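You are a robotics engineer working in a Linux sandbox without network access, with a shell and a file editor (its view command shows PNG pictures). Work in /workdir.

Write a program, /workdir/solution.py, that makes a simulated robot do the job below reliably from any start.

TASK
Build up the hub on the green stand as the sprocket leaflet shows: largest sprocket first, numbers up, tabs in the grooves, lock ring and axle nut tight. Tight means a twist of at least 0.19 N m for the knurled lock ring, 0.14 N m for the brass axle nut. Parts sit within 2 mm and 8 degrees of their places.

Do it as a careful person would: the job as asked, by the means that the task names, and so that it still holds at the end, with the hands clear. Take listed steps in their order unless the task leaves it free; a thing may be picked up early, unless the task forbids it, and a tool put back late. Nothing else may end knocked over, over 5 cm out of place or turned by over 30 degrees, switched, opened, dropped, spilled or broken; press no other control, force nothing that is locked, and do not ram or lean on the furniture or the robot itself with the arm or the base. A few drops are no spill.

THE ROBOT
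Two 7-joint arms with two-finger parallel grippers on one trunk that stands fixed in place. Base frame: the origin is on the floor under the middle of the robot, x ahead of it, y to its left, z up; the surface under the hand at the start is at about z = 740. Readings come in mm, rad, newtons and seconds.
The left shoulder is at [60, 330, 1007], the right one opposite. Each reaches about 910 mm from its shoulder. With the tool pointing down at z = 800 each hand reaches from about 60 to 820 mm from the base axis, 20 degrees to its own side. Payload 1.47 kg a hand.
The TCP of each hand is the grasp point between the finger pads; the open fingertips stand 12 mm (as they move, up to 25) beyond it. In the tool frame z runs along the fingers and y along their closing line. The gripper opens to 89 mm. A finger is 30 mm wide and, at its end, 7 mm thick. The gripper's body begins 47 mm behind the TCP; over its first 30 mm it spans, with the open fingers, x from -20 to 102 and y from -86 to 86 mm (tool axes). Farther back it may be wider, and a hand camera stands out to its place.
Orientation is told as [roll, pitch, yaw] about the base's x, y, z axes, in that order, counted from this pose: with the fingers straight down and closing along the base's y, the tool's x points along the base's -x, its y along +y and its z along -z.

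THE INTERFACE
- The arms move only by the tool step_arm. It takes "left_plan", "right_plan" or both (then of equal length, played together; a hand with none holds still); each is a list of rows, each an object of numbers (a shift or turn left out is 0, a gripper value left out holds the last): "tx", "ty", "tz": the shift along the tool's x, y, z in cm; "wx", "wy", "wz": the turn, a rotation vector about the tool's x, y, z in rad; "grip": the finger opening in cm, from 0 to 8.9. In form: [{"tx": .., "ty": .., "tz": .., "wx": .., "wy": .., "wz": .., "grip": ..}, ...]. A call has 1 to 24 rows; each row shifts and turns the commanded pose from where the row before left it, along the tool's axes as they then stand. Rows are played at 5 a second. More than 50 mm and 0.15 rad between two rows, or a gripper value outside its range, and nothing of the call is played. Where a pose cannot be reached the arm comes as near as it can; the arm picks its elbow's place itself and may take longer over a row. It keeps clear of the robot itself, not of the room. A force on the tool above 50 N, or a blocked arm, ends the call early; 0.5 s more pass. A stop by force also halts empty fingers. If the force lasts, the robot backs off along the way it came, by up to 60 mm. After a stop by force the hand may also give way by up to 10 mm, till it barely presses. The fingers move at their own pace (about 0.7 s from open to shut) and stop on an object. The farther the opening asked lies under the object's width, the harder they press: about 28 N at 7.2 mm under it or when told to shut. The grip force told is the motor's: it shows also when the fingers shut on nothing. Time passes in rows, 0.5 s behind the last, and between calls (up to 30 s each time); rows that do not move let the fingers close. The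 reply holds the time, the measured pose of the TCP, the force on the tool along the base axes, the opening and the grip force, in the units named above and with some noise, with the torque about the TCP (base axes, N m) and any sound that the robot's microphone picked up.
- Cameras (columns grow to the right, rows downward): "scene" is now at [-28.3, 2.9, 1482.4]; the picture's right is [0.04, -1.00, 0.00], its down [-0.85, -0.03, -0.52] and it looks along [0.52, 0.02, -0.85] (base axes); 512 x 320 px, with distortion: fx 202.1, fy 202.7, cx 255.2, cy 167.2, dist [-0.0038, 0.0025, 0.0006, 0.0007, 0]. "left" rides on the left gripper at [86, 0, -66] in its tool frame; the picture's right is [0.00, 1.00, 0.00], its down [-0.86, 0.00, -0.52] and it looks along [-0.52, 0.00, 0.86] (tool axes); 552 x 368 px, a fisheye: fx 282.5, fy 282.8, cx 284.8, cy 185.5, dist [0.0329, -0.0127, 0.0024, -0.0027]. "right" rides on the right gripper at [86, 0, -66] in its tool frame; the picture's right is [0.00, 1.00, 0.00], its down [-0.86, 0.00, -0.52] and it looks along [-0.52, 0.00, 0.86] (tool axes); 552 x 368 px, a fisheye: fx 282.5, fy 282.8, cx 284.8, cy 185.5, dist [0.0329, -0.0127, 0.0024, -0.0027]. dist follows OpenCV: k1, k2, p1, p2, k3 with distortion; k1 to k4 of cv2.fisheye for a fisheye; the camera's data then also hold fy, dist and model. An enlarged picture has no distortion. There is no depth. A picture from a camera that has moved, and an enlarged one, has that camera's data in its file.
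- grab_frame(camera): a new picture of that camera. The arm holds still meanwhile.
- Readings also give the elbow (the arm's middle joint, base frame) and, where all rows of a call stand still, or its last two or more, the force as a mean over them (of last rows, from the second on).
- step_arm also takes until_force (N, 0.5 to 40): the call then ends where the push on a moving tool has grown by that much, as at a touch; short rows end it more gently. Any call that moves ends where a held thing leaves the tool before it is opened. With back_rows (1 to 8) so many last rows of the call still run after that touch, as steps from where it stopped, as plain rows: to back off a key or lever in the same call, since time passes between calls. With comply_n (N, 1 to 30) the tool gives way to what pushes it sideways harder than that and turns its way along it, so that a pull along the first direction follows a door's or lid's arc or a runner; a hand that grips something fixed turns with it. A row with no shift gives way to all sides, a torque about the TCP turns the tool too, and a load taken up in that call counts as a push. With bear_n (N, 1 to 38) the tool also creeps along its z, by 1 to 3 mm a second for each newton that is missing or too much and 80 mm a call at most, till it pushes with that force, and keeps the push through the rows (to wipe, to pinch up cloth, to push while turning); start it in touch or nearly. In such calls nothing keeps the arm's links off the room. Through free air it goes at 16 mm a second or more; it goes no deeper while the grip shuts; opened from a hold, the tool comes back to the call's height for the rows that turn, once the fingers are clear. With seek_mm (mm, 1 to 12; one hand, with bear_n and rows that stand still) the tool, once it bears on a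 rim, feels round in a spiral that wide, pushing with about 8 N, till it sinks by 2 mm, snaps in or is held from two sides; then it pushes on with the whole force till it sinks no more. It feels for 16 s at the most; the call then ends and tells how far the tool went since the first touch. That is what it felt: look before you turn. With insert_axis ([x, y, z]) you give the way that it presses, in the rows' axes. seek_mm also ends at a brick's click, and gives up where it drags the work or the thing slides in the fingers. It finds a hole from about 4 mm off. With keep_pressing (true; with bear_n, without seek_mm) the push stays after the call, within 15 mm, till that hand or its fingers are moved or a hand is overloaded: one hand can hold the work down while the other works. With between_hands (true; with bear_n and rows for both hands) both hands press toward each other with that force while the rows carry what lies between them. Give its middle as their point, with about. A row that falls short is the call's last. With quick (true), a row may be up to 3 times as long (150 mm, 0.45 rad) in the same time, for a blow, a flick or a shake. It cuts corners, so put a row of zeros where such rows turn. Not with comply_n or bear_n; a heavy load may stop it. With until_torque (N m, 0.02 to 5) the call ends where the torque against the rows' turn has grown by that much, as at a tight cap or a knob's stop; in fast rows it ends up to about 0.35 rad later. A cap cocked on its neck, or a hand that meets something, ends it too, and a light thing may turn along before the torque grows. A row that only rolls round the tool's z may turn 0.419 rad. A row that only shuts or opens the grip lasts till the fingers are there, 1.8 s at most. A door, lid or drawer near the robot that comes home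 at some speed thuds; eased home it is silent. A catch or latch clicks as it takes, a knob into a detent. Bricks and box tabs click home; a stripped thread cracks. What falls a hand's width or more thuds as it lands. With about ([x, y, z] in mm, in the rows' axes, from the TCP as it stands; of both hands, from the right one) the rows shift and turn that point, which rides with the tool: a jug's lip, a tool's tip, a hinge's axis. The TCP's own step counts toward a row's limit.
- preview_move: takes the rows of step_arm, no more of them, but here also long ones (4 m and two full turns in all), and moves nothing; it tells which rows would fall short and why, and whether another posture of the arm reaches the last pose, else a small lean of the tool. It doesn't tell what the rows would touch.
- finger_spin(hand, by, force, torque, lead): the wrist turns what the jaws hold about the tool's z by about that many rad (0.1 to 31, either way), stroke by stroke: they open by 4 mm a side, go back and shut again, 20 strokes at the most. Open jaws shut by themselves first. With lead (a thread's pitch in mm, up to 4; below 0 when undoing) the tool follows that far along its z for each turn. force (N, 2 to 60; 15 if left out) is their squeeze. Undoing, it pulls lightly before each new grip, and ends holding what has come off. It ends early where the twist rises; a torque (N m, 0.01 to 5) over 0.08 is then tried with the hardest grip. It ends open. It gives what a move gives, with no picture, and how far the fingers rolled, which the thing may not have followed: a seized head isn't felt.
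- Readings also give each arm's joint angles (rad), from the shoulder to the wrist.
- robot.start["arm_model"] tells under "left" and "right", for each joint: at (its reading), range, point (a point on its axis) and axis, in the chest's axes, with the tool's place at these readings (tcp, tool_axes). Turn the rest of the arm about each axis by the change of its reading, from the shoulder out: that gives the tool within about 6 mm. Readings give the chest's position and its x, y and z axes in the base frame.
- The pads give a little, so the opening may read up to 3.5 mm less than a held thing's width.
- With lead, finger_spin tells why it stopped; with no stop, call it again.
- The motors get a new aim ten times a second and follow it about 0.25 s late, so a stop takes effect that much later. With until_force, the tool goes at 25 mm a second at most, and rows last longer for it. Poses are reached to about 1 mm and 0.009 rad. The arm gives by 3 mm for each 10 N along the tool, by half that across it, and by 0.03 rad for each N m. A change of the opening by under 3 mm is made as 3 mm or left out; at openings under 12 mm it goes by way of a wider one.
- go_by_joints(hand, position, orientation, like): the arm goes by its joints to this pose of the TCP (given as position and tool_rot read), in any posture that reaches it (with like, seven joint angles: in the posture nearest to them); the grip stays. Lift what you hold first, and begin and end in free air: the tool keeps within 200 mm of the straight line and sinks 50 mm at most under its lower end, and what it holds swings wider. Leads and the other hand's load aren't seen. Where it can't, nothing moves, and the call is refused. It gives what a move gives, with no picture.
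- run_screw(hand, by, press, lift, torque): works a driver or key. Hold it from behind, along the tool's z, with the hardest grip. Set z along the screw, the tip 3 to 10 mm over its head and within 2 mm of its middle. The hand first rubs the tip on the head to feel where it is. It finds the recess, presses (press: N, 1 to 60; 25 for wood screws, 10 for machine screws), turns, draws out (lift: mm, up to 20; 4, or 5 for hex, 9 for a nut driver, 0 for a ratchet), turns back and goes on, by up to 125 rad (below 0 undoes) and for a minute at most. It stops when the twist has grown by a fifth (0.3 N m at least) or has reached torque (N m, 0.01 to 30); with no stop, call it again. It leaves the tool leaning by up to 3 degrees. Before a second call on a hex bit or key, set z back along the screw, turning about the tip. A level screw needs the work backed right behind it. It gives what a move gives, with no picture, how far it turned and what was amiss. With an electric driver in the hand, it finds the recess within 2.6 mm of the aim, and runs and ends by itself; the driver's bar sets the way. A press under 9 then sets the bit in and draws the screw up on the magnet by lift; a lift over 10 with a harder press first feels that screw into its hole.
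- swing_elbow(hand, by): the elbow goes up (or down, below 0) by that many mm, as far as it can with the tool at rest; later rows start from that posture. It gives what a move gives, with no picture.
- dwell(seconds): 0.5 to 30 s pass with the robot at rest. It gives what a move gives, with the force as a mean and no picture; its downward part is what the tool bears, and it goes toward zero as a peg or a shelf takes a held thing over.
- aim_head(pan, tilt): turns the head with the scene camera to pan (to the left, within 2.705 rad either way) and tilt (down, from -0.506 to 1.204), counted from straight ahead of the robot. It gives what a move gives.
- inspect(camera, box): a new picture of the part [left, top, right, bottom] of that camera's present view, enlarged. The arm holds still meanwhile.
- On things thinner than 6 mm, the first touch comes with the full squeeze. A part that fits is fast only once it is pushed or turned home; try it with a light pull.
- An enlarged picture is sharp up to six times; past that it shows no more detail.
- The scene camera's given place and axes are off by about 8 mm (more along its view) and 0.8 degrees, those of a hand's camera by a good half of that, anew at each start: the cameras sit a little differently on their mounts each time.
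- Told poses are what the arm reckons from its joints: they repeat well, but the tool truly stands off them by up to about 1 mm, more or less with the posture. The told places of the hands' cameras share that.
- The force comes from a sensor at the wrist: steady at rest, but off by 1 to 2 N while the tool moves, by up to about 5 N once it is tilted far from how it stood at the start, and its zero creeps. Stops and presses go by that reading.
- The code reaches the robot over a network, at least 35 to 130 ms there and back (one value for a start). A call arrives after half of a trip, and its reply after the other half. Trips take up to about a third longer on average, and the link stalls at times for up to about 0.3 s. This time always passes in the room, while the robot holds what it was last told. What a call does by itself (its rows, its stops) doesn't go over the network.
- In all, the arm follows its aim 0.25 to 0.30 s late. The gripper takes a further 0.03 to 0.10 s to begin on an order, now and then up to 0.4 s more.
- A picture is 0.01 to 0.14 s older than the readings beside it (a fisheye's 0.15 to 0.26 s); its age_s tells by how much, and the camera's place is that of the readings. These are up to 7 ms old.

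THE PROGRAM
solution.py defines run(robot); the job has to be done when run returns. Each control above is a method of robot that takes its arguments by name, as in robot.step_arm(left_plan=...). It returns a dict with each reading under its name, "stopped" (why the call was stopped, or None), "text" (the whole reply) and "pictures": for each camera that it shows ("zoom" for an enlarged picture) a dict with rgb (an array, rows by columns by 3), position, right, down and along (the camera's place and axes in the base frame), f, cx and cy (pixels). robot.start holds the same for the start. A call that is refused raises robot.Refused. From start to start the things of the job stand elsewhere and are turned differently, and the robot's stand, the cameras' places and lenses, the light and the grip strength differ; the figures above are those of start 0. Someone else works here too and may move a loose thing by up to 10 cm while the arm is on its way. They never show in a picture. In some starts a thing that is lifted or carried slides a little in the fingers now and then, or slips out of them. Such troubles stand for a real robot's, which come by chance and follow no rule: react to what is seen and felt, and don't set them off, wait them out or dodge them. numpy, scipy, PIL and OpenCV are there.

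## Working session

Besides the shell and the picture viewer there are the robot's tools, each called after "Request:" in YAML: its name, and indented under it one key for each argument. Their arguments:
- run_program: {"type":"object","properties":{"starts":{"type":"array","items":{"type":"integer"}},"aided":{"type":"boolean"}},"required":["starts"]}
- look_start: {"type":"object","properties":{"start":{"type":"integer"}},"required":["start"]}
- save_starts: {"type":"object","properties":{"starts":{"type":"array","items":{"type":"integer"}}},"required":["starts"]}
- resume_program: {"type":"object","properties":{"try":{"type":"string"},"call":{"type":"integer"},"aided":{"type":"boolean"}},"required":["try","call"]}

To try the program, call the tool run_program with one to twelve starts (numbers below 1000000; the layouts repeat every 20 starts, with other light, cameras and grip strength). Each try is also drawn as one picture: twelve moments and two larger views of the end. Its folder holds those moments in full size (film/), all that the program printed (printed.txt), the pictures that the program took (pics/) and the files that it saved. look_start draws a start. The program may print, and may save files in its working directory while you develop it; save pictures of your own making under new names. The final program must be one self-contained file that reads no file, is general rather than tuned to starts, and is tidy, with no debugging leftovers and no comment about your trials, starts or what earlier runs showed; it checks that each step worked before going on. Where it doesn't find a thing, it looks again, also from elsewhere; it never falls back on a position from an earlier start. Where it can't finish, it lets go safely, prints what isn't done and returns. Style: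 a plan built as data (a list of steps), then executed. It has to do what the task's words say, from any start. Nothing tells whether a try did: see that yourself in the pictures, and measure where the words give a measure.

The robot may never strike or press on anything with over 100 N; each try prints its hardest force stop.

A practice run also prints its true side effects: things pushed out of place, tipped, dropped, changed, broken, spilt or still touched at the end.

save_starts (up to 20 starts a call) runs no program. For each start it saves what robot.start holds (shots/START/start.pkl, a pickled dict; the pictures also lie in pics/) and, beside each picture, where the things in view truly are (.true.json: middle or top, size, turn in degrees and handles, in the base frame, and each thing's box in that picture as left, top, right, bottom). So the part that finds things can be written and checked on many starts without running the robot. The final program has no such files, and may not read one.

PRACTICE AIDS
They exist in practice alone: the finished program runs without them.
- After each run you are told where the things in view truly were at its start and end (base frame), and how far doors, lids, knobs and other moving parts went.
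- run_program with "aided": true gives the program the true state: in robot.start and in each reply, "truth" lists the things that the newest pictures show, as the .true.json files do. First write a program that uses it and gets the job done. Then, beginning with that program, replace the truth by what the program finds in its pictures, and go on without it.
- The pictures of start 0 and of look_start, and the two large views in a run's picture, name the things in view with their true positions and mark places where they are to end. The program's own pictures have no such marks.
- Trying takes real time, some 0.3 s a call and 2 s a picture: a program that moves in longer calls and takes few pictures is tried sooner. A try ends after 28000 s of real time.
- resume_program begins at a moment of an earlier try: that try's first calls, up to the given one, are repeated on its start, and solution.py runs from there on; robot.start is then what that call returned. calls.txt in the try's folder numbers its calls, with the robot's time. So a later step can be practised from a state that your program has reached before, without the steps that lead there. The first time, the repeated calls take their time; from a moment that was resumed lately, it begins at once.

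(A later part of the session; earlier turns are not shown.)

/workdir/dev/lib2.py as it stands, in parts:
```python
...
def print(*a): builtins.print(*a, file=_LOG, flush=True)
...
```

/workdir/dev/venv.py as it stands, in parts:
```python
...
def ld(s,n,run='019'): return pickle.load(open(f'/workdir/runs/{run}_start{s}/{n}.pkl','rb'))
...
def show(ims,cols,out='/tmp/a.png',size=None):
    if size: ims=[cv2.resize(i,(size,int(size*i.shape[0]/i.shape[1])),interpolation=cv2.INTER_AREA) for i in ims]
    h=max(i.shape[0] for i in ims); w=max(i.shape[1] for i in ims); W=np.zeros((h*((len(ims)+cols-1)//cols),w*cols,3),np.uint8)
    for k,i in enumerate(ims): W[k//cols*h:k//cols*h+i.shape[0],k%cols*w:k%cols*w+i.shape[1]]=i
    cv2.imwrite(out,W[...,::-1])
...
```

View /tmp/a.png

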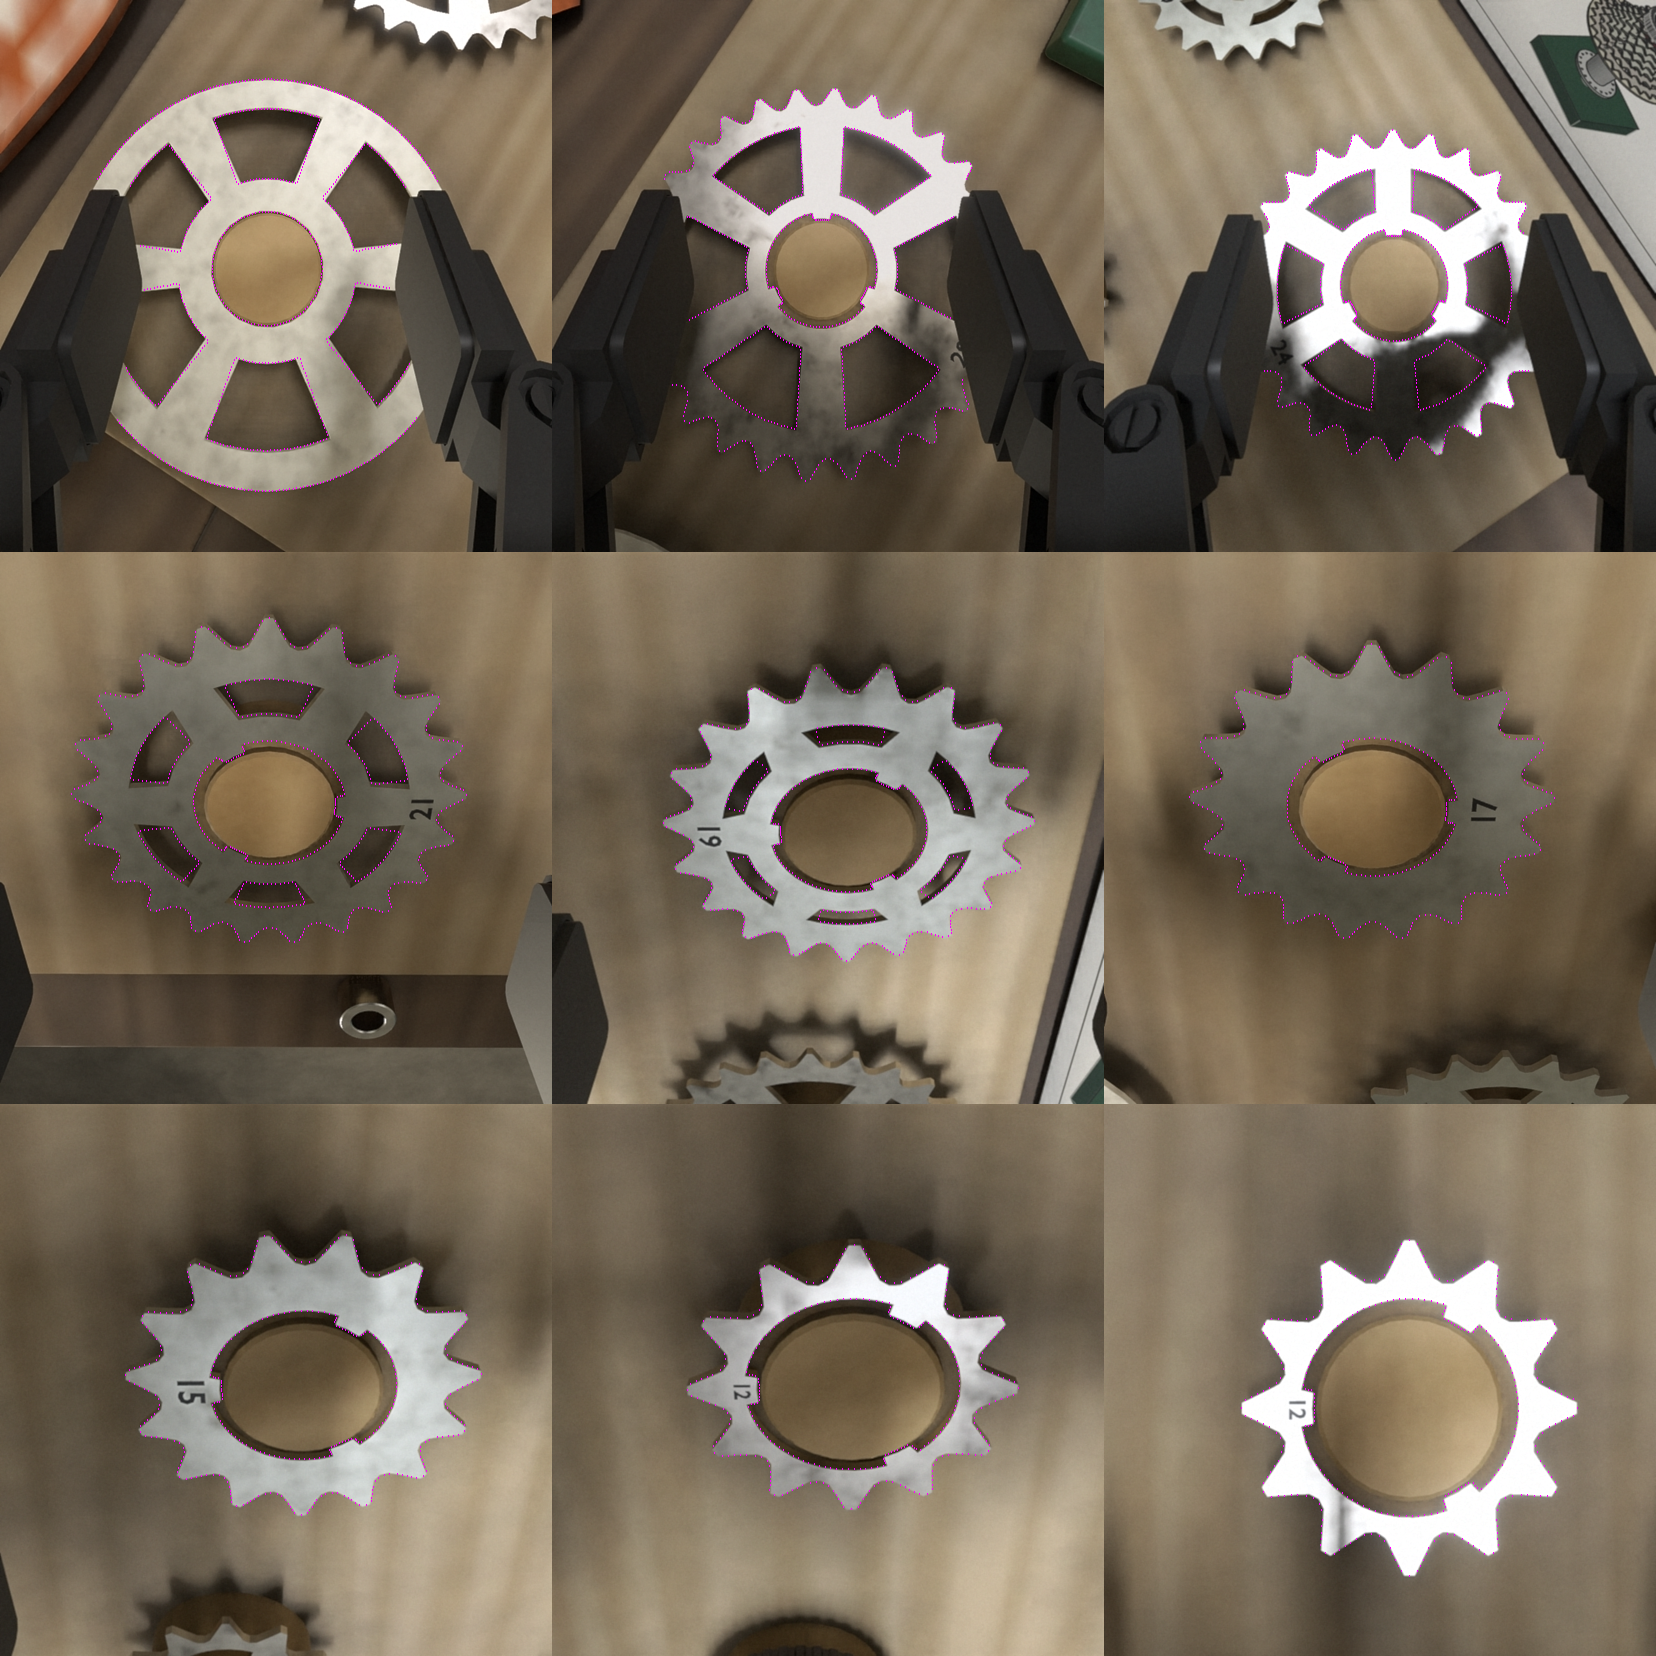

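```bash
cd /workdir; ls; ls src dev; wc -l src/* dev/lib2.py; cat src/a_head.py src/b_shapes.py
```

```text
dev
pics
runs
shots
solution.py
src
start0
dev:
cal.py
e1.py
e10.py
e11.py
e12.py
e13.py
e14.py
e15.py
e16.py
e2.py
e3.py
e4.py
e5.py
e6.py
e7.py
e8.py
e9.py
env.py
lib0.py
lib1.py
lib2.py
m1.py
m2.py
meas.py
mont.py
venv.py
vis.py

src:
a_head.py
b_shapes.py
c_vision.py
   73 src/a_head.py
   77 src/b_shapes.py
  164 src/c_vision.py
  107 dev/lib2.py
  421 total
import math
from dataclasses import dataclass

import cv2
import numpy as np
from scipy.spatial.transform import Rotation

UP = np.array([0.0, 0.0, 1.0])


# ---------------------------------------------------------------- frames

def turn(x=0.0, y=0.0, z=0.0):
    """The rotation matrix of a rotation vector."""
    return Rotation.from_rotvec([x, y, z]).as_matrix()


def rotvec(matrix):
    return Rotation.from_matrix(matrix).as_rotvec()


def wrap(angle, period=2 * math.pi):
    """The equivalent angle nearest to zero."""
    return (angle + period / 2) % period - period / 2


class Pose:
    """A rigid frame: origin p in mm and axes R."""

    def __init__(self, p=(0, 0, 0), R=np.eye(3)):
        self.p, self.R = np.array(p, float), np.array(R, float)

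    def __call__(self, points):
        return np.asarray(points, float) @ self.R.T + self.p

    def __mul__(self, other):
        return Pose(self(other.p), self.R @ other.R)

    def __add__(self, shift):
        return Pose(self.p + shift, self.R)

    def at_height(self, z):
        return Pose([self.p[0], self.p[1], z], self.R)

    @property
    def inv(self):
        return Pose(-self.p @ self.R, self.R.T)

    @property
    def yaw(self):
        return math.atan2(self.R[1, 0] - self.R[0, 1], self.R[0, 0] + self.R[1, 1])

    @property
    def tilt(self):
        return math.acos(min(1.0, self.R[2, 2]))


def level(p, yaw=0.0):
    return Pose(p, turn(z=yaw))


TOOL_DOWN = np.diag([-1.0, 1.0, -1.0])
CAMERA_MOUNT = Pose([86, 0, -66], turn(y=-0.5435) @ turn(z=math.pi / 2))


def tool_axes(yaw, pitch=0.0):
    return turn(z=yaw) @ turn(y=pitch) @ TOOL_DOWN


def fingertip(opening):
    """How far the fingertips stand beyond the TCP: they swing on 55 mm links."""
    return math.sqrt(55 ** 2 - (opening / 2 - 9) ** 2) - 30.04


# ---------------------------------------------------------------- shapes
# A shape is a function of the eye's place (in the thing's frame, origin on its top face) that
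# gives points on the edges to be seen from there, and their directions.

def path(corners, spacing=1.0, trim=0.25):
    """Points and directions along a polyline, leaving out its very corners."""
    points, tangents = [], []
    for a, b in zip(np.array(corners[:-1], float), np.array(corners[1:], float)):
        length = np.linalg.norm(b - a)
        n = max(1, round((length - 2 * trim) / spacing))
        share = (trim + (np.arange(n) + 0.5) / n * (length - 2 * trim)) / length
        points.append(a + share[:, None] * (b - a)), tangents.append(np.tile((b - a) / length, (n, 1)))
    return np.vstack(points), np.vstack(tangents)


def arc(radius, z=0.0, start=0.0, end=2 * math.pi, spacing=1.0):
    n = max(2, round(abs(end - start) * radius / spacing))
    a = start + (np.arange(n) + 0.5) / n * (end - start)
    return (np.stack([radius * np.cos(a), radius * np.sin(a), z + 0 * a], 1),
            np.stack([-np.sin(a), np.cos(a), 0 * a], 1) * np.sign(end - start))


def polar(radius, angle, z=0.0):
    return radius * math.cos(angle), radius * math.sin(angle), z


def joined(*edges):
    return np.vstack([e[0] for e in edges]), np.vstack([e[1] for e in edges])


def repeated(edges, count, first=0.0):
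    spins = [turn(z=first + 2 * math.pi * k / count).T for k in range(count)]
    return joined(*[(edges[0] @ spin, edges[1] @ spin) for spin in spins])


def finger_shape(opening):
    """The outline of both fingers as the hand's camera sees it, in the tool frame."""
    lines = [[(15, 6.96, -11), (15, 6.96, -4)], [(14.3, 5.3, -0.9), (14.3, 2, -0.9)],
             [(11, -0.03, -0.68), (-10, -0.03, -0.68)], [(-15.18, -0.07, -5), (-15.18, -0.07, -32)],
             [(6.85, 13.96, -26), (6.85, 13.96, -12)], [(6.85, 12.5, -10.59), (6.85, 9.5, -10.59)]]
    points, tangents = joined(*[path(np.add(line, [0, opening / 2, fingertip(opening)]), 0.5) for line in lines])
    edges = joined((points, tangents), (points * [1, -1, 1], tangents * [1, -1, 1]))
    return lambda eye: edges


SP = dict(tip=2.2, th=0.95, r1=-2.6, f1=0.30, root=-3.875, bore=17.3, tab=15.3, tw=2.7, wi=23.8, wo=-10.8, si=6.15, so=7.3)
def tip_radius(teeth):
    return 6.35 / math.sin(math.pi / teeth) + SP['tip']


def sprocket_shape(teeth, plain=False):
    """The top face of a sprocket: a tab points along -x and a tooth along -y."""
    g = SP
    pitch, half = 6.35 / math.sin(math.pi / teeth), math.pi / teeth
    flank = [(pitch + g['tip'], g['th'], 0), polar(pitch + g['r1'], 2 * half * g['f1']), polar(pitch + g['root'], half)]
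    tooth = path([np.multiply(q, [1, -1, 1]) for q in flank[::-1]] + flank)
    edges = [repeated(tooth, teeth, -math.pi / 2)]
    side = math.asin(g['tw'] * g['bore'] / g['tab'] / g['bore'])
    tab = path([polar(g['bore'], -side), polar(g['tab'], -side), polar(g['tab'], side), polar(g['bore'], side)], 0.6)
    edges.append(repeated(joined(tab, arc(g['bore'], 0, side, 2 * math.pi / 3 - side)), 3, math.pi))
    if teeth >= 19:
        edges.append(windows(g['wi'], pitch + g['wo'], g['si'], g['so'], math.pi / 6))
    edges = joined(*edges)
    return lambda eye: edges


def windows(inner, outer, spoke_inner, spoke_outer, first):
    """Six windows between spokes of the given half widths."""
    a, b = (math.pi / 6 - math.asin(w / r) for w, r in ((spoke_inner, inner), (spoke_outer, outer)))
    return repeated(joined(arc(inner, 0, -a, a), arc(outer, 0, -b, b),
                           *[path([polar(inner, s * a), polar(outer, s * b)]) for s in (-1, 1)]), 6, first)


def guard_shape():
    edges = joined(arc(62), arc(17.3), windows(28, 51.6, 4.7, 8.7, 0))
    return lambda eye: edges
```

```bash
cd /workdir; cat src/c_vision.py; cat dev/venv.py; nproc; free -g
```

```text
# ---------------------------------------------------------------- seeing

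class View:
    """An undistorted picture with the pose of its camera. `hidden` marks pixels to ignore."""

    def __init__(self, picture, camera):
        self.rgb = np.asarray(picture["rgb"])
        self.f, self.centre = picture["f"], np.array([picture["cx"], picture["cy"]])
        self.camera = camera
        self.tone = np.sqrt(self.rgb.astype(np.float32) / 255 + 0.02)
        self.smooth = cv2.GaussianBlur(self.tone, (0, 0), 1.0)
        self.hidden = np.zeros(self.rgb.shape[:2], np.uint8)

    def pixels(self, points):
        q = self.camera.inv(points)
        return self.centre + self.f * q[..., :2] / np.maximum(q[..., 2:], 1.0)

    def hide(self, corners):
        hull = cv2.convexHull(np.round(self.pixels(corners)).astype(np.int32))
        cv2.fillConvexPoly(self.hidden, hull, 1)

    def shows(self, uv, margin=3):
        height, width = self.hidden.shape
        u, v = np.round(uv).astype(int)[..., 0], np.round(uv).astype(int)[..., 1]
        inside = (u >= margin) & (u < width - margin) & (v >= margin) & (v < height - margin)
        return inside & (self.hidden[np.clip(v, 0, height - 1), np.clip(u, 0, width - 1)] == 0)

    def edges_near(self, uv, normal, reach):
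        """For each pixel: the distance along its normal to the likeliest edge, how clear that
        edge is (0 to 1), and whether the picture grows lighter (+1) or darker (-1) there."""
        steps = np.arange(-reach - 1, reach + 1.01, 0.5)
        along = normal[:, ::-1] * [1, -1]
        line = uv[:, None] + steps[None, :, None] * normal[:, None]
        profile = sum(sample(self.smooth, line + k * along[:, None]) for k in (-1.5, 0, 1.5)) / 3
        slope = profile[:, 2:] - profile[:, :-2]
        rise = slope.sum(2)
        strength = np.linalg.norm(slope, axis=2)
        left, mid, right = strength[:, :-2], strength[:, 1:-1], strength[:, 2:]
        steps, clear = steps[2:-2], mid / (mid + 0.02)
        merit = clear * ((mid >= left) & (mid > right)) * np.exp(-0.5 * (steps / reach) ** 2)
        pick = np.arange(len(uv)), merit.argmax(1)
        bend = np.minimum((left + right - 2 * mid)[pick], -1e-6)
        offset = steps[pick[1]] + np.clip(0.25 * (left - right)[pick] / bend, -0.3, 0.3)
        return offset, clear[pick] * (merit[pick] > 0), np.sign(rise[:, 1:-1][pick])


def sample(image, uv):
    uv = uv.astype(np.float32)
    return cv2.remap(image, uv[..., 0], uv[..., 1], cv2.INTER_LINEAR, borderMode=cv2.BORDER_REPLICATE)


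class Map:
    """Views laid onto the xy plane of a pose, as a field of edge directions."""

    def __init__(self, views, plane, half, cell):
        self.plane, self.cell = plane, cell
        self.eye = plane.inv(views[0].camera.p)
        self.half = np.ceil(np.broadcast_to(half, 2) / cell).astype(int)
        x, y = np.meshgrid(*(np.arange(-n, n + 1) * cell for n in self.half))
        points = plane(np.stack([x, y, 0 * x], -1))
        self.rgb = np.zeros(x.shape + (3,), np.float32)
        self.field = np.zeros(x.shape + (2,), np.float32)
        for view in views:
            uv = view.pixels(points)
            seen = view.shows(uv)
            blur = 0.5 * cell * view.f / np.linalg.norm(view.camera.p - plane.p)
            tone = sample(cv2.GaussianBlur(view.tone, (0, 0), max(blur, 0.5)), uv)
            gx, gy = (cv2.Sobel(tone, cv2.CV_32F, i, 1 - i) / 8 for i in (1, 0))
            field = np.stack([(gx * gx - gy * gy).sum(2), 2 * (gx * gy).sum(2)], -1)
            field /= (gx * gx + gy * gy).sum(2, keepdims=True) + 0.018 ** 2
            self.field[seen], self.rgb[seen] = field[seen], sample(view.rgb, uv)[seen]

    def match(self, shape, yaw=0.0, at=(0, 0)):
        """How well the shape's edges lie on the map's, for each place of its origin. The shape
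        is drawn as the camera would see it at `at`."""
        spin, eye = turn(z=yaw), self.eye - [*at, 0]
        points, tangents = (a @ spin.T for a in shape(eye @ spin))
        ends = [eye[:2] + (q - eye)[:, :2] * (eye[2] / (eye[2] - q[:, 2:])) for q in (points, points + 0.1 * tangents)]
        angle = 2 * np.arctan2(*(ends[1] - ends[0]).T[::-1])
        cells = np.round(ends[0] / self.cell).astype(int)
        size = np.abs(cells).max()
        stamp = np.zeros((2 * size + 1, 2 * size + 1, 2), np.float32)
        np.add.at(stamp, tuple((cells + size).T[::-1]), -np.stack([np.cos(angle), np.sin(angle)], 1) / len(cells))
        return sum(cv2.filter2D(self.field[..., k], -1, stamp[..., k], borderType=cv2.BORDER_CONSTANT) for k in (0, 1))

    def xy(self, column, row):
        return (np.array([column, row]) - self.half) * self.cell

    def pose(self, column, row, yaw=0.0):
        return self.plane * level([*self.xy(column, row), 0], yaw)


def search(view, shape, guess, spread, yaws=(0.0,)):
    """The best place for the shape in the plane of `guess`, within `spread` mm and among `yaws`."""
    radius = np.linalg.norm(shape(guess.inv(view.camera.p))[0], axis=1).max()
    chart = Map([view], guess, radius + spread, float(np.clip((radius + spread) / 110, 0.3, 0.7)))
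    n = int(spread / chart.cell)
    low, best = chart.half[0] - n, (-1.0, guess)
    for yaw in yaws:
        scores = chart.match(shape, yaw)[low:low + 2 * n + 1, low:low + 2 * n + 1]
        _, score, _, (column, row) = cv2.minMaxLoc(scores)
        if score > best[0]:
            best = score, chart.pose(column + low, row + low, yaw)
    return best[1]


def refine(pairs, pose, slack, reaches=(7, 5, 3, 2, 2)):
    """Fits the pose of a thing to (view, shape) pairs. `slack` is how far it may go along and
    about its own axes (mm, rad). Returns the pose and the share of its edges that are seen."""
    moved, glare, support = np.zeros(6), 0.0, 0.0
    stiffness = np.diag(np.append(1 / np.maximum(slack, 1e-6) ** 2, 4.0))
    for reach in reaches:
        rows, offsets, clears = [], [], []
        for view, shape in pairs:
            points, tangents = shape(pose.inv(view.camera.p))
            shown = view.shows(view.pixels(pose(points)), reach + 3)
            points, tangents = points[shown], tangents[shown]
            if len(points) < 12:
                return pose, 0.0
            uv = view.pixels(pose(points))
            normal = (view.pixels(pose(points + 0.01 * tangents)) - uv)[:, ::-1] * [1, -1]
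            normal /= np.linalg.norm(normal, axis=1, keepdims=True) + 1e-12
            offset, clear, rise = view.edges_near(uv, normal, reach)
            pull = np.stack([((view.pixels(pose(points + 0.01 * axis)) - uv) * normal).sum(1) * 100
                             for axis in np.eye(3)], 1)
            rows.append(np.column_stack([pull, np.cross(points, pull), rise]))
            offsets.append(offset), clears.append(clear)
        rows, offset, clear = np.vstack(rows), np.concatenate(offsets), np.concatenate(clears)
        step = np.append(np.zeros(6), glare)
        for width in reach * np.array([0.6, 0.4, 0.3, 0.25]):
            weight = clear ** 2 / (1 + ((offset - rows @ step) / width) ** 2) ** 2
            step = np.linalg.solve(rows.T * weight @ rows + stiffness,
                                   rows.T * weight @ offset - stiffness @ np.append(moved, 0))
        pose, moved, glare = pose * Pose(step[:3], turn(*step[3:6])), moved + step[:6], step[6]
        support = float(np.mean((np.abs(offset - rows @ step) < 0.9) & (clear > 0.3)))
    return pose, support


def hand_view(picture, tool, mount, opening):
    """A hand camera's view, with the fingers masked."""
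    view = View(picture, tool * mount)
    tip, y = fingertip(opening), opening / 2
    for side in (-1, 1):
        for xs, ys, zs in (((-15.5, 15.5), (y - 0.3, y + 7.3), (tip - 40, tip)),
                           ((-12, 13), (y + 1, y + 16), (tip - 42, tip - 10)),
                           ((-12, 14), (y - 3, y + 26), (-47, tip - 36))):
            view.hide(tool([(a, side * b, c) for a in xs for b in ys for c in zs]))
    return view


def fit_mount(pictures):
    """Where a hand's camera truly sits, from (picture, opening) pairs of its own fingers."""
    pairs = [(View(picture, CAMERA_MOUNT), finger_shape(opening)) for picture, opening in pictures]
    facing = Pose([0, 0, fingertip(pictures[0][1])], turn(y=0.75 * math.pi))
    points, tangents = pairs[0][1](None)
    fits = []
    for depth in (-10, -5, 0, 5, 10):
        seen = search(pairs[0][0], lambda eye: (facing.inv(points), tangents @ facing.R),
                      facing * Pose([0, 0, depth]), 16)
        fits.append(refine(pairs, seen * facing.inv, [10, 10, 10, 0.02, 0.02, 0.02], (9, 6, 4, 3, 2, 2)))
    pose, support = max(fits, key=lambda fit: fit[1])
    return pose.inv * CAMERA_MOUNT, support

import pickle,glob,sys,time
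for _f in ('a_head','b_shapes','c_vision'): exec(open(f'/workdir/src/{_f}.py').read())
np.set_printoptions(suppress=True, precision=2, linewidth=200)
def ld(s,n,run='019'): return pickle.load(open(f'/workdir/runs/{run}_start{s}/{n}.pkl','rb'))
def draw(view,shape,pose,col=(255,0,255),scale=1,im=None):
    if im is None: im=cv2.resize(view.rgb,None,fx=scale,fy=scale,interpolation=cv2.INTER_CUBIC).copy()
    P,T=shape(pose.inv(view.camera.p)); uv=view.pixels(pose(P)); uv=uv[view.shows(uv)]
    for u,v in (uv+.5)*scale-.5: im[int(round(v)),int(round(u))]=col; im[int(round(v))-1,int(round(u))]=col
    return im
def show(ims,cols,out='/tmp/a.png',size=None):
    if size: ims=[cv2.resize(i,(size,int(size*i.shape[0]/i.shape[1])),interpolation=cv2.INTER_AREA) for i in ims]
    h=max(i.shape[0] for i in ims); w=max(i.shape[1] for i in ims); W=np.zeros((h*((len(ims)+cols-1)//cols),w*cols,3),np.uint8)
    for k,i in enumerate(ims): W[k//cols*h:k//cols*h+i.shape[0],k%cols*w:k%cols*w+i.shape[1]]=i
    cv2.imwrite(out,W[...,::-1])
STARTS=[0,1,4,5,6,8,10,12]

import os
def mounts():
    if not os.path.exists('/tmp/mounts.pkl'):
        M={}
        for s in STARTS:
            for h in ('left','right'):
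                m,sup=fit_mount([(z,z['w']) for z in (ld(s,f'{h}_f{w}') for w in (60,30))]); M[s,h]=(m.p,m.R); print(s,h,m.p,round(sup,2))
        pickle.dump(M,open('/tmp/mounts.pkl','wb'))
    return {k:Pose(*v) for k,v in pickle.load(open('/tmp/mounts.pkl','rb')).items()}
def hv(s,n,run='019'):
    z=ld(s,n,run); return hand_view(z,Pose(*z['tcp']),MOUNTS[s,n.split('_')[0]],z['w']),z
2
               total        used        free      shared  buff/cache   available
Mem:               3           0           3           0           0           3
Swap:              0           0           0
```

```bash
cd /workdir; cat dev/lib2.py; cat dev/e13.py; cat dev/e16.py
```

```text
import numpy as np, cv2, pickle, math
from scipy.spatial.transform import Rotation as Rot
np.set_printoptions(suppress=True, precision=3, linewidth=200)
import builtins
_LOG = open('log.txt', 'a')
def print(*a): builtins.print(*a, file=_LOG, flush=True)
R0 = np.diag([-1.0, 1.0, -1.0])
PI = math.pi
def rmat(rpy): return Rot.from_euler('xyz', rpy).as_matrix() @ R0
def rpy_of(R): return Rot.from_matrix(R @ R0).as_euler('xyz')
def tip_of(w):
    a = math.acos((w/2 - 9.0)/55.0); return 12 + 55*math.sin(a) - 42.04
def fproj(pic, P):
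    d = np.asarray(P, float) - pic['position']
    x, y, z = d @ pic['right'], d @ pic['down'], d @ pic['along']
    if pic.get('model') == 'fisheye':
        r = np.hypot(x, y); th = np.arctan2(r, z); k = pic['dist']
        td = th*(1+k[0]*th**2+k[1]*th**4+k[2]*th**6+k[3]*th**8); s = td/np.maximum(r, 1e-9)
        return np.stack([pic['cx']+pic['f']*x*s, pic['cy']+pic['fy']*y*s], -1)
    return np.stack([pic['cx']+pic['f']*x/z, pic['cy']+pic.get('fy', pic['f'])*y/z], -1)
CAM_P = np.array([86., 0, -66]); CAM_R = np.array([[0,1,0],[-0.856,0,-0.517],[-0.517,0,0.856]]).T
LENS = dict(f=282.5, fy=282.8, cx=284.8, cy=185.5, dist=[0.0329,-0.0127,0.0024,-0.0027], model='fisheye')
class Arm:
    def __init__(s, bot, h):
        s.b, s.h, s.r = bot, h, bot.r; s.sync()
    def get(s, k): return np.array(s.b.last[s.h+'_'+k], float)
    @property
    def p(s): return s.get('position')
    @property
    def R(s): return rmat(s.get('tool_rot'))
    @property
    def F(s): return s.get('wrist_force')
    @property
    def w(s): return float(s.get('grip_width'))
    def sync(s): s.cp, s.cR = s.p, s.R
    def say(s, t=''):
        print(f"{t} {s.h} t={s.b.last['time']} p{s.p} e{(s.p-s.cp).round(1)} er{(1000*Rot.from_matrix(s.R@s.cR.T).as_rotvec()).round()} F{s.F} T{s.get('torque')} w={s.w} gf={s.get('finger_force')} {(s.b.last['stopped'] or '')[:70]} {s.b.last.get('sound','')}")
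    def rows(s, p, R=None, step=40., astep=0.14, grip=None, n=None):
        R = s.cR if R is None else R; p = np.array(p, float); p0, Rc = s.cp, s.cR; s.p0 = p0
        rv = Rot.from_matrix(Rc.T @ R).as_rotvec()
        n = n or max(1, int(np.ceil(max(np.linalg.norm(p-p0)/step, np.linalg.norm(rv)/astep)-1e-6)))
        out = []; Ra = Rc; pc = p0
        for i in range(1, n+1):
            d = np.round(Rc.T @ (p0+(p-p0)*i/n - pc), 1)
            w = np.round(Rot.from_matrix(Rc.T @ Ra @ Rot.from_rotvec(rv*i/n).as_matrix()).as_rotvec(), 3)
            row = dict(tx=d[0]/10, ty=d[1]/10, tz=d[2]/10, wx=w[0], wy=w[1], wz=w[2])
            if grip is not None: row['grip'] = grip/10
            out.append({k: float(v) for k, v in row.items()})
            pc = pc + Rc@d; Rc = Rc @ Rot.from_rotvec(w).as_matrix()
        s.cp, s.cR = pc, Rc
        return out
    def play(s, rows, t='', **kw):
        while rows:
            s.b.last = s.r.step_arm(**{s.h+'_plan': rows[:24]}, **kw); rows = rows[24:]
            if s.b.last['stopped']: break
        s.say(t)
        if s.b.last['stopped']:
            d = s.cp - s.p0; n = np.linalg.norm(d)
            s.cp = s.p0 + d*((s.p-s.p0)@d)/n**2 if n > 1e-6 else s.p
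        return s.b.last
    def move(s, p, R=None, grip=None, step=40., t='move', rest=0, **kw):
        return s.play(s.rows(p, R, step=step, grip=grip)+[{}]*rest, t, **kw)
    def by(s, d, **kw): return s.move(s.cp+np.array(d, float), **kw)
    def grip(s, w): return s.play([{'grip': w/10}], 'grip')
    def rest(s, n=3): return s.play([{}]*n, 'rest')
    def fk(s, q):
        m = s.b.model[s.h]; R = np.eye(3); t = np.zeros(3); J = []
        for qi, q0, pt, ax in zip(q, m['at'], m['point'], m['axis']):
            pt, ax = np.array(pt), np.array(ax)/np.linalg.norm(ax)
            J.append((R@pt+t, R@ax)); Q = Rot.from_rotvec(ax*(qi-q0)).as_matrix()
            t = t + R@(pt - Q@pt); R = R@Q
        p = R@np.array(m['tcp'])+t; A = R@np.array(m['tool_axes']).T
        return p + [0,0,1007], A, np.array([np.r_[np.cross(a, p-o), a*300] for o, a in J]).T
    def ik(s, p, R, j3=-0.3):
        sg = 1 if s.h == 'right' else -1
        az = math.atan2(p[1]+sg*330, p[0]-60)*sg; yaw = rpy_of(R)[2]*sg
        q = np.array([az-j3, 0, j3, 1.9, 0, 1.2, (az-yaw) % (2*PI) - PI])
        for i in range(100):
            pp, A, J = s.fk(q); e = np.r_[p-pp, Rot.from_matrix(R@A.T).as_rotvec()*300]; J[:,2] = 0
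            dq = J.T@np.linalg.solve(J@J.T+100*np.eye(6), e); q += dq*min(1, 0.3/abs(dq).max())
            if np.linalg.norm(e) < 0.1: break
        return q
    def jump(s, p, R, j3=-0.3):
        p = np.round(p, 1); R = rmat(np.round(rpy_of(R), 3)); q = s.ik(p, R, j3)
        s.b.last = s.r.go_by_joints(hand=s.h, position=[float(v) for v in p], orientation=[float(v) for v in rpy_of(R)], like=[float(v) for v in q])
        s.cp, s.cR = p, R; s.say('jump'); print('   q', q, s.get('joint angles'))
    def cam(s):
        C = s.R @ CAM_R; d = dict(s.b.lens[s.h]); d.update(position=s.p + s.R@CAM_P, right=C[:,0], down=C[:,1], along=C[:,2]); return d
    def zoom(s, P, rad, name=None):
        c = s.cam(); uv = fproj(c, P); w = max(46, c['f']*rad/np.linalg.norm(np.array(P)-c['position']))
        u, v = uv; wv = min(w, 184); v = np.clip(v, wv, 368-wv); u = np.clip(u, w, 552-w)
        box=[int(round(x)) for x in (u-w, v-wv, u+w, v+wv)]; r = s.r.inspect(camera=s.h, box=box)
        z = dict(r['pictures']['zoom']); z['tcp'] = (s.p, s.R); z['w'] = s.w; z['box'] = box; z['lens'] = s.b.lens[s.h]; z['P'] = np.array(P)
        if 'truth' in r: s.b.truth = r['truth']
        if name: pickle.dump(z, open(name+'.pkl', 'wb')); cv2.imwrite(name+'.png', z['rgb'][..., ::-1])
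        return z
    def eye(s, P, dist, R):
        return np.array(P) - R@CAM_R[:,2]*dist - R@CAM_P, R
class Bot:
    def __init__(s, robot):
        s.r = robot; s.last = robot.start; s.model = robot.start.get('arm_model')
        s.lens = {h: ({k: robot.start['pictures'][h][k] for k in LENS} if h in robot.start.get('pictures', {}) else LENS) for h in ('left','right')}
        s.L, s.Rt = Arm(s, 'left'), Arm(s, 'right')
    def tell(s, names=None):
        r = s.r.grab_frame(camera='scene')
        for t in r.get('truth', []):
            if (names is None or any(n in t['name'] for n in names)) and (t['centre'][2]>763.5 or t['tilt'] or t['centre'][2]<759): print('   TRUTH', t['name'], t['centre'], t['size'], t['yaw'], t['tilt'], t['foot_top_z'])
def pinch(A, H, z, yaws):
    for yaw in yaws:
        Rm=rmat((0,0,np.radians(yaw)))
        A.move([*H,z+tip_of(35)],Rm,step=10); A.play([{'grip':3.8},{'grip':3.3},{},{}],'pinch')
        y=Rm[:2,1]; H = H + y*(A.p[:2]@y-H@y); print('  H',H)
        A.grip(60)
    return H
def rt(N): return (12.7/math.sin(PI/N)+4.4)/2
def grasp(kind, sg):
    "returns R, part-top-centre in tool frame, width, open"
    if kind in ('guard',28,24):
        yaw = {'guard':150,28:120,24:120}[kind]*sg; w = 56 if kind=='guard' else 47.6
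        Rm = rmat((0,PI/4,np.radians(yaw)))
        return Rm, np.array([-15,0,tip_of(w)])+Rm.T@[0,0,7.0], w, w+6
    if kind=='sp': return rmat((0,0,sg*PI/2)), np.array([0,0,tip_of(41.5)-4.2]), 41.5, 47
    if kind==21:
        # a tooth points to -y; tool x along -y for yaw 90
        return rmat((0,0,PI/2)), np.array([-24.0,0,tip_of(83.4)-4.0]), 83.4, 89
    if kind==12: w=2*rt(12)*math.cos(PI/12)+.5; return rmat((0,0,sg*np.radians(105))), np.array([0,0,tip_of(w)-4.0]), w, w+6
    a=rt(kind); c=a*math.cos(PI/kind)+math.sin(PI/kind); w=a+c
    k=min(range(2*kind), key=lambda k: abs((180+k*180/kind-sg*100+180)%360-180)); yaw=180+k*180/kind
    Rm=rmat((0,0,np.radians(yaw)))
    s=1 if k%2==0 else -1   # tooth on tool +y
    return Rm, np.array([0,-s*(a-c)/2,tip_of(w)-4.0]), w, min(w+6,89)
PARTS=[('guard',(518,270)),(28,(522,120)),('sp',(302,181)),(24,(525,-340)),('sp',(308,111)),(21,(360,265)),('sp',(308,41)),(19,(535,-210)),('sp',(308,-123)),(17,(395,139)),('sp',(315,-191)),(15,(435,-191)),('sp',(318,-259)),(13,(312,-41)),('sp',(330,-327)),(12,(418,-286))]
def place(b, i, H):
    kind,C=PARTS[i]; A,sg=(b.L,1) if C[1]>0 else (b.Rt,-1); th=3 if kind=='sp' else 2
    print('=====',i,kind)
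    seat=836.5+sum(3 if k=='sp' else 2 for k,_ in PARTS[:i+1])
    C=np.array([*C,762. if kind=='sp' else 763.]); Rm,g,w,wo=grasp(kind,sg); o=Rm@g
    A.move([*(C-o)[:2],A.cp[2]],Rm,grip=wo); A.move(C-o+[0,0,25]); A.rest(2); A.zoom(C,max(w*.6,30) if kind not in('guard',28,24) else 65,f'p{i}_pre')
    A.move(C-o+[0,0,8]); A.move(C-o,step=2,until_force=3,t='down')
    A.play([{'grip':(w-8)/10},{},{}],'close'); A.by([0,0,8],step=2); A.by([0,0,20]); A.rest(1); A.zoom(C+[0,0,28],max(w*.6,30) if kind not in('guard',28,24) else 65,f'p{i}_up'); b.tell()
    A.move([*A.cp[:2],930-o[2]]); A.move(np.r_[H[sg],930]-o,step=25); A.rest(2); A.zoom(np.r_[H[sg],925],max(w*.6,30) if kind not in('guard',28,24) else 65,f'p{i}_hov')
    P=np.r_[H[sg],0]-o
    A.move(P+[0,0,888+th],step=15); A.rest(2); A.zoom(np.r_[H[sg],888],30,f'p{i}_thr')
    A.move(P+[0,0,871+th],step=1.5,until_force=7,t='enter'); print('   bottom at',(A.p+o)[2]-th, 'xy',(A.p-P)[:2])
    if not b.last['stopped']:
        A.move(P+[0,0,seat-1],step=3,until_force=5,t='slide'); print('   top at',(A.p+o)[2],'seat',seat, 'xy',(A.p-P)[:2])
    b.tell(); A.play([{'grip':wo/10},{}],'open'); A.move([*A.cp[:2],940-o[2]],step=15); A.rest(1); A.zoom(np.r_[H[sg],seat],65,f'p{i}_done'); b.tell()
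    nxt=PARTS[i+1][1] if i+1<len(PARTS) else (0,-1)
    if (nxt[1]>0)!=(sg>0): A.move([400,sg*330,A.cp[2]],rmat((0,0,sg*PI/2)))
def run(robot):
    b = Bot(robot); L, R = b.L, b.Rt; H={}
    for A,sg in ((R,-1),(L,1)): A.jump([400, 330*sg, 980], rmat((0,0,sg*PI/2)))
    for A,sg in ((R,-1),(L,1)):
        A.move([435,-40,980],grip=60)
        H[sg]=pinch(A,np.array([435.,-40]),865,(90*sg,180*sg,90*sg)); A.move([435,-40,970])
        if sg<0: A.move([400,-330,980])
    for i in range(6): place(b,i,H)
def pinch(A, H, z, yaws):
    for yaw in yaws:
        Rm=rmat((0,0,np.radians(yaw)))
        A.move([*H,z+tip_of(35)],Rm,step=20); A.play([{'grip':3.8},{'grip':3.3},{},{}],'pinch')
        y=Rm[:2,1]; H = H + y*(A.p[:2]@y-H@y); print('  H',H)
        A.grip(60)
    return H
def run(robot):
    b = Bot(robot); L, R = b.L, b.Rt
    for A,sg in ((R,-1),(L,1)): A.jump([280, 480*sg, 1020], rmat((0,0,sg*PI/2)))
    r=robot.grab_frame(camera='scene'); sc=r['pictures']['scene']; T={t['name']+str(i):t['centre'] for i,t in enumerate(r['truth'])}
    g=[v for k,v in T.items() if 'guard' in k][0]; D=np.array([g[0]-518,g[1]-270,0]); H=D+[435,-40,0]
    pickle.dump((sc,T,D,robot.start['pictures']['scene']),open('scene.pkl','wb'))
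    for i,dx in enumerate((-120,150)):
        for j,dy in enumerate((330,0,-330)):
            u,v=fproj(sc,H+[dx,dy,760]); box=[int(u-56),int(v-35),int(u+56),int(v+35)]
            z=dict(robot.inspect(camera='scene',box=box)['pictures']['zoom']); z['box']=box; pickle.dump(z,open(f'sv{i}{j}.pkl','wb'))
    pin={}
    for A,sg in ((L,1),(R,-1)):
        V=rmat((0,0,sg*PI/2)); h=A.h
        A.move(H+[0,sg*60,980],V)
        for w in (89,30,60):
            A.play([{'grip':w/10},{},{}]); A.zoom(A.p+A.R@[0,0,tip_of(w)-8], 24+w*0.55, f'{h}_f{w}')
        A.move(H+[0,0,945],grip=89,rest=2); A.zoom(H+[0,0,865],45,f'{h}_hubv90')
        A.move(H+[0,0,945],rmat((0,0,sg*PI)),rest=2); A.zoom(H+[0,0,865],45,f'{h}_hubv180')
        pin[h]=pinch(A,H[:2],865,(180*sg,90*sg)); A.move(H+[0,0,960])
        Rm=rmat((0,PI/4,sg*np.radians(120))); o=Rm@[-10,0,18.5]
        A.move(H+[0,0,935]-o,Rm,rest=2); A.zoom(H+[0,0,880],40,f'{h}_hubp')
        for n,C in ((('guard',(518,270)),('28',(522,120))) if sg>0 else (('24',(525,-340)),)):
            C=D+[*C,763]; A.move(C-o+[0,0,200]); A.move(C-o+[0,0,45],rest=2); A.zoom(C,72,f'{h}_{n}'); A.move(C-o+[0,0,200])
        lst=(('21',(360,265),55),('17',(395,139),50),('sp',(302,181),32),('peg',(385,55),30)) if sg>0 else (('19',(535,-210),52),('15',(435,-191),45),('12',(418,-286),40),('lock',(412,-378),32),('nut',(325,-395),25))
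        for i,(n,C,rad) in enumerate(lst):
            C=D+[*C,763]; V=rmat((0,0,sg*PI/2)) if n!='peg' else rmat((0,0,PI))
            if i==0 or n=='peg': A.move([*C[:2],A.cp[2]],V,grip=89)
            A.move(C+[0,0,50],rest=2); A.zoom(C,rad,f'{h}_{n}')
            if n in('lock','nut','12'):
                A.move(*A.eye(C,150,rmat((0,0.543,-PI/2))),rest=2); A.zoom(C,rad,f'{h}_{n}top'); A.move(C+[0,0,50],V)
        A.move([*A.cp[:2],1000]); A.move([280,480*sg,1020],rmat((0,0,sg*PI/2)))
    pickle.dump(pin,open('pin.pkl','wb'))
```

```bash
cd /workdir; cat > /tmp/v.py <<'E'
exec(open('/workdir/dev/venv.py').read())
ims=[ld(0,n)['rgb'] for n in ('left_hubv90','right_hubv180','left_hubp','right_lock','right_locktop','right_nut','right_nuttop','left_peg','left_sp')]
print([i.shape for i in ims])
show(ims,3,size=520)
E
python3 /tmp/v.py
```

```text
[(552, 552, 3), (552, 552, 3), (552, 552, 3), (552, 552, 3), (552, 552, 3), (552, 552, 3), (552, 552, 3), (552, 552, 3), (552, 552, 3)]
```

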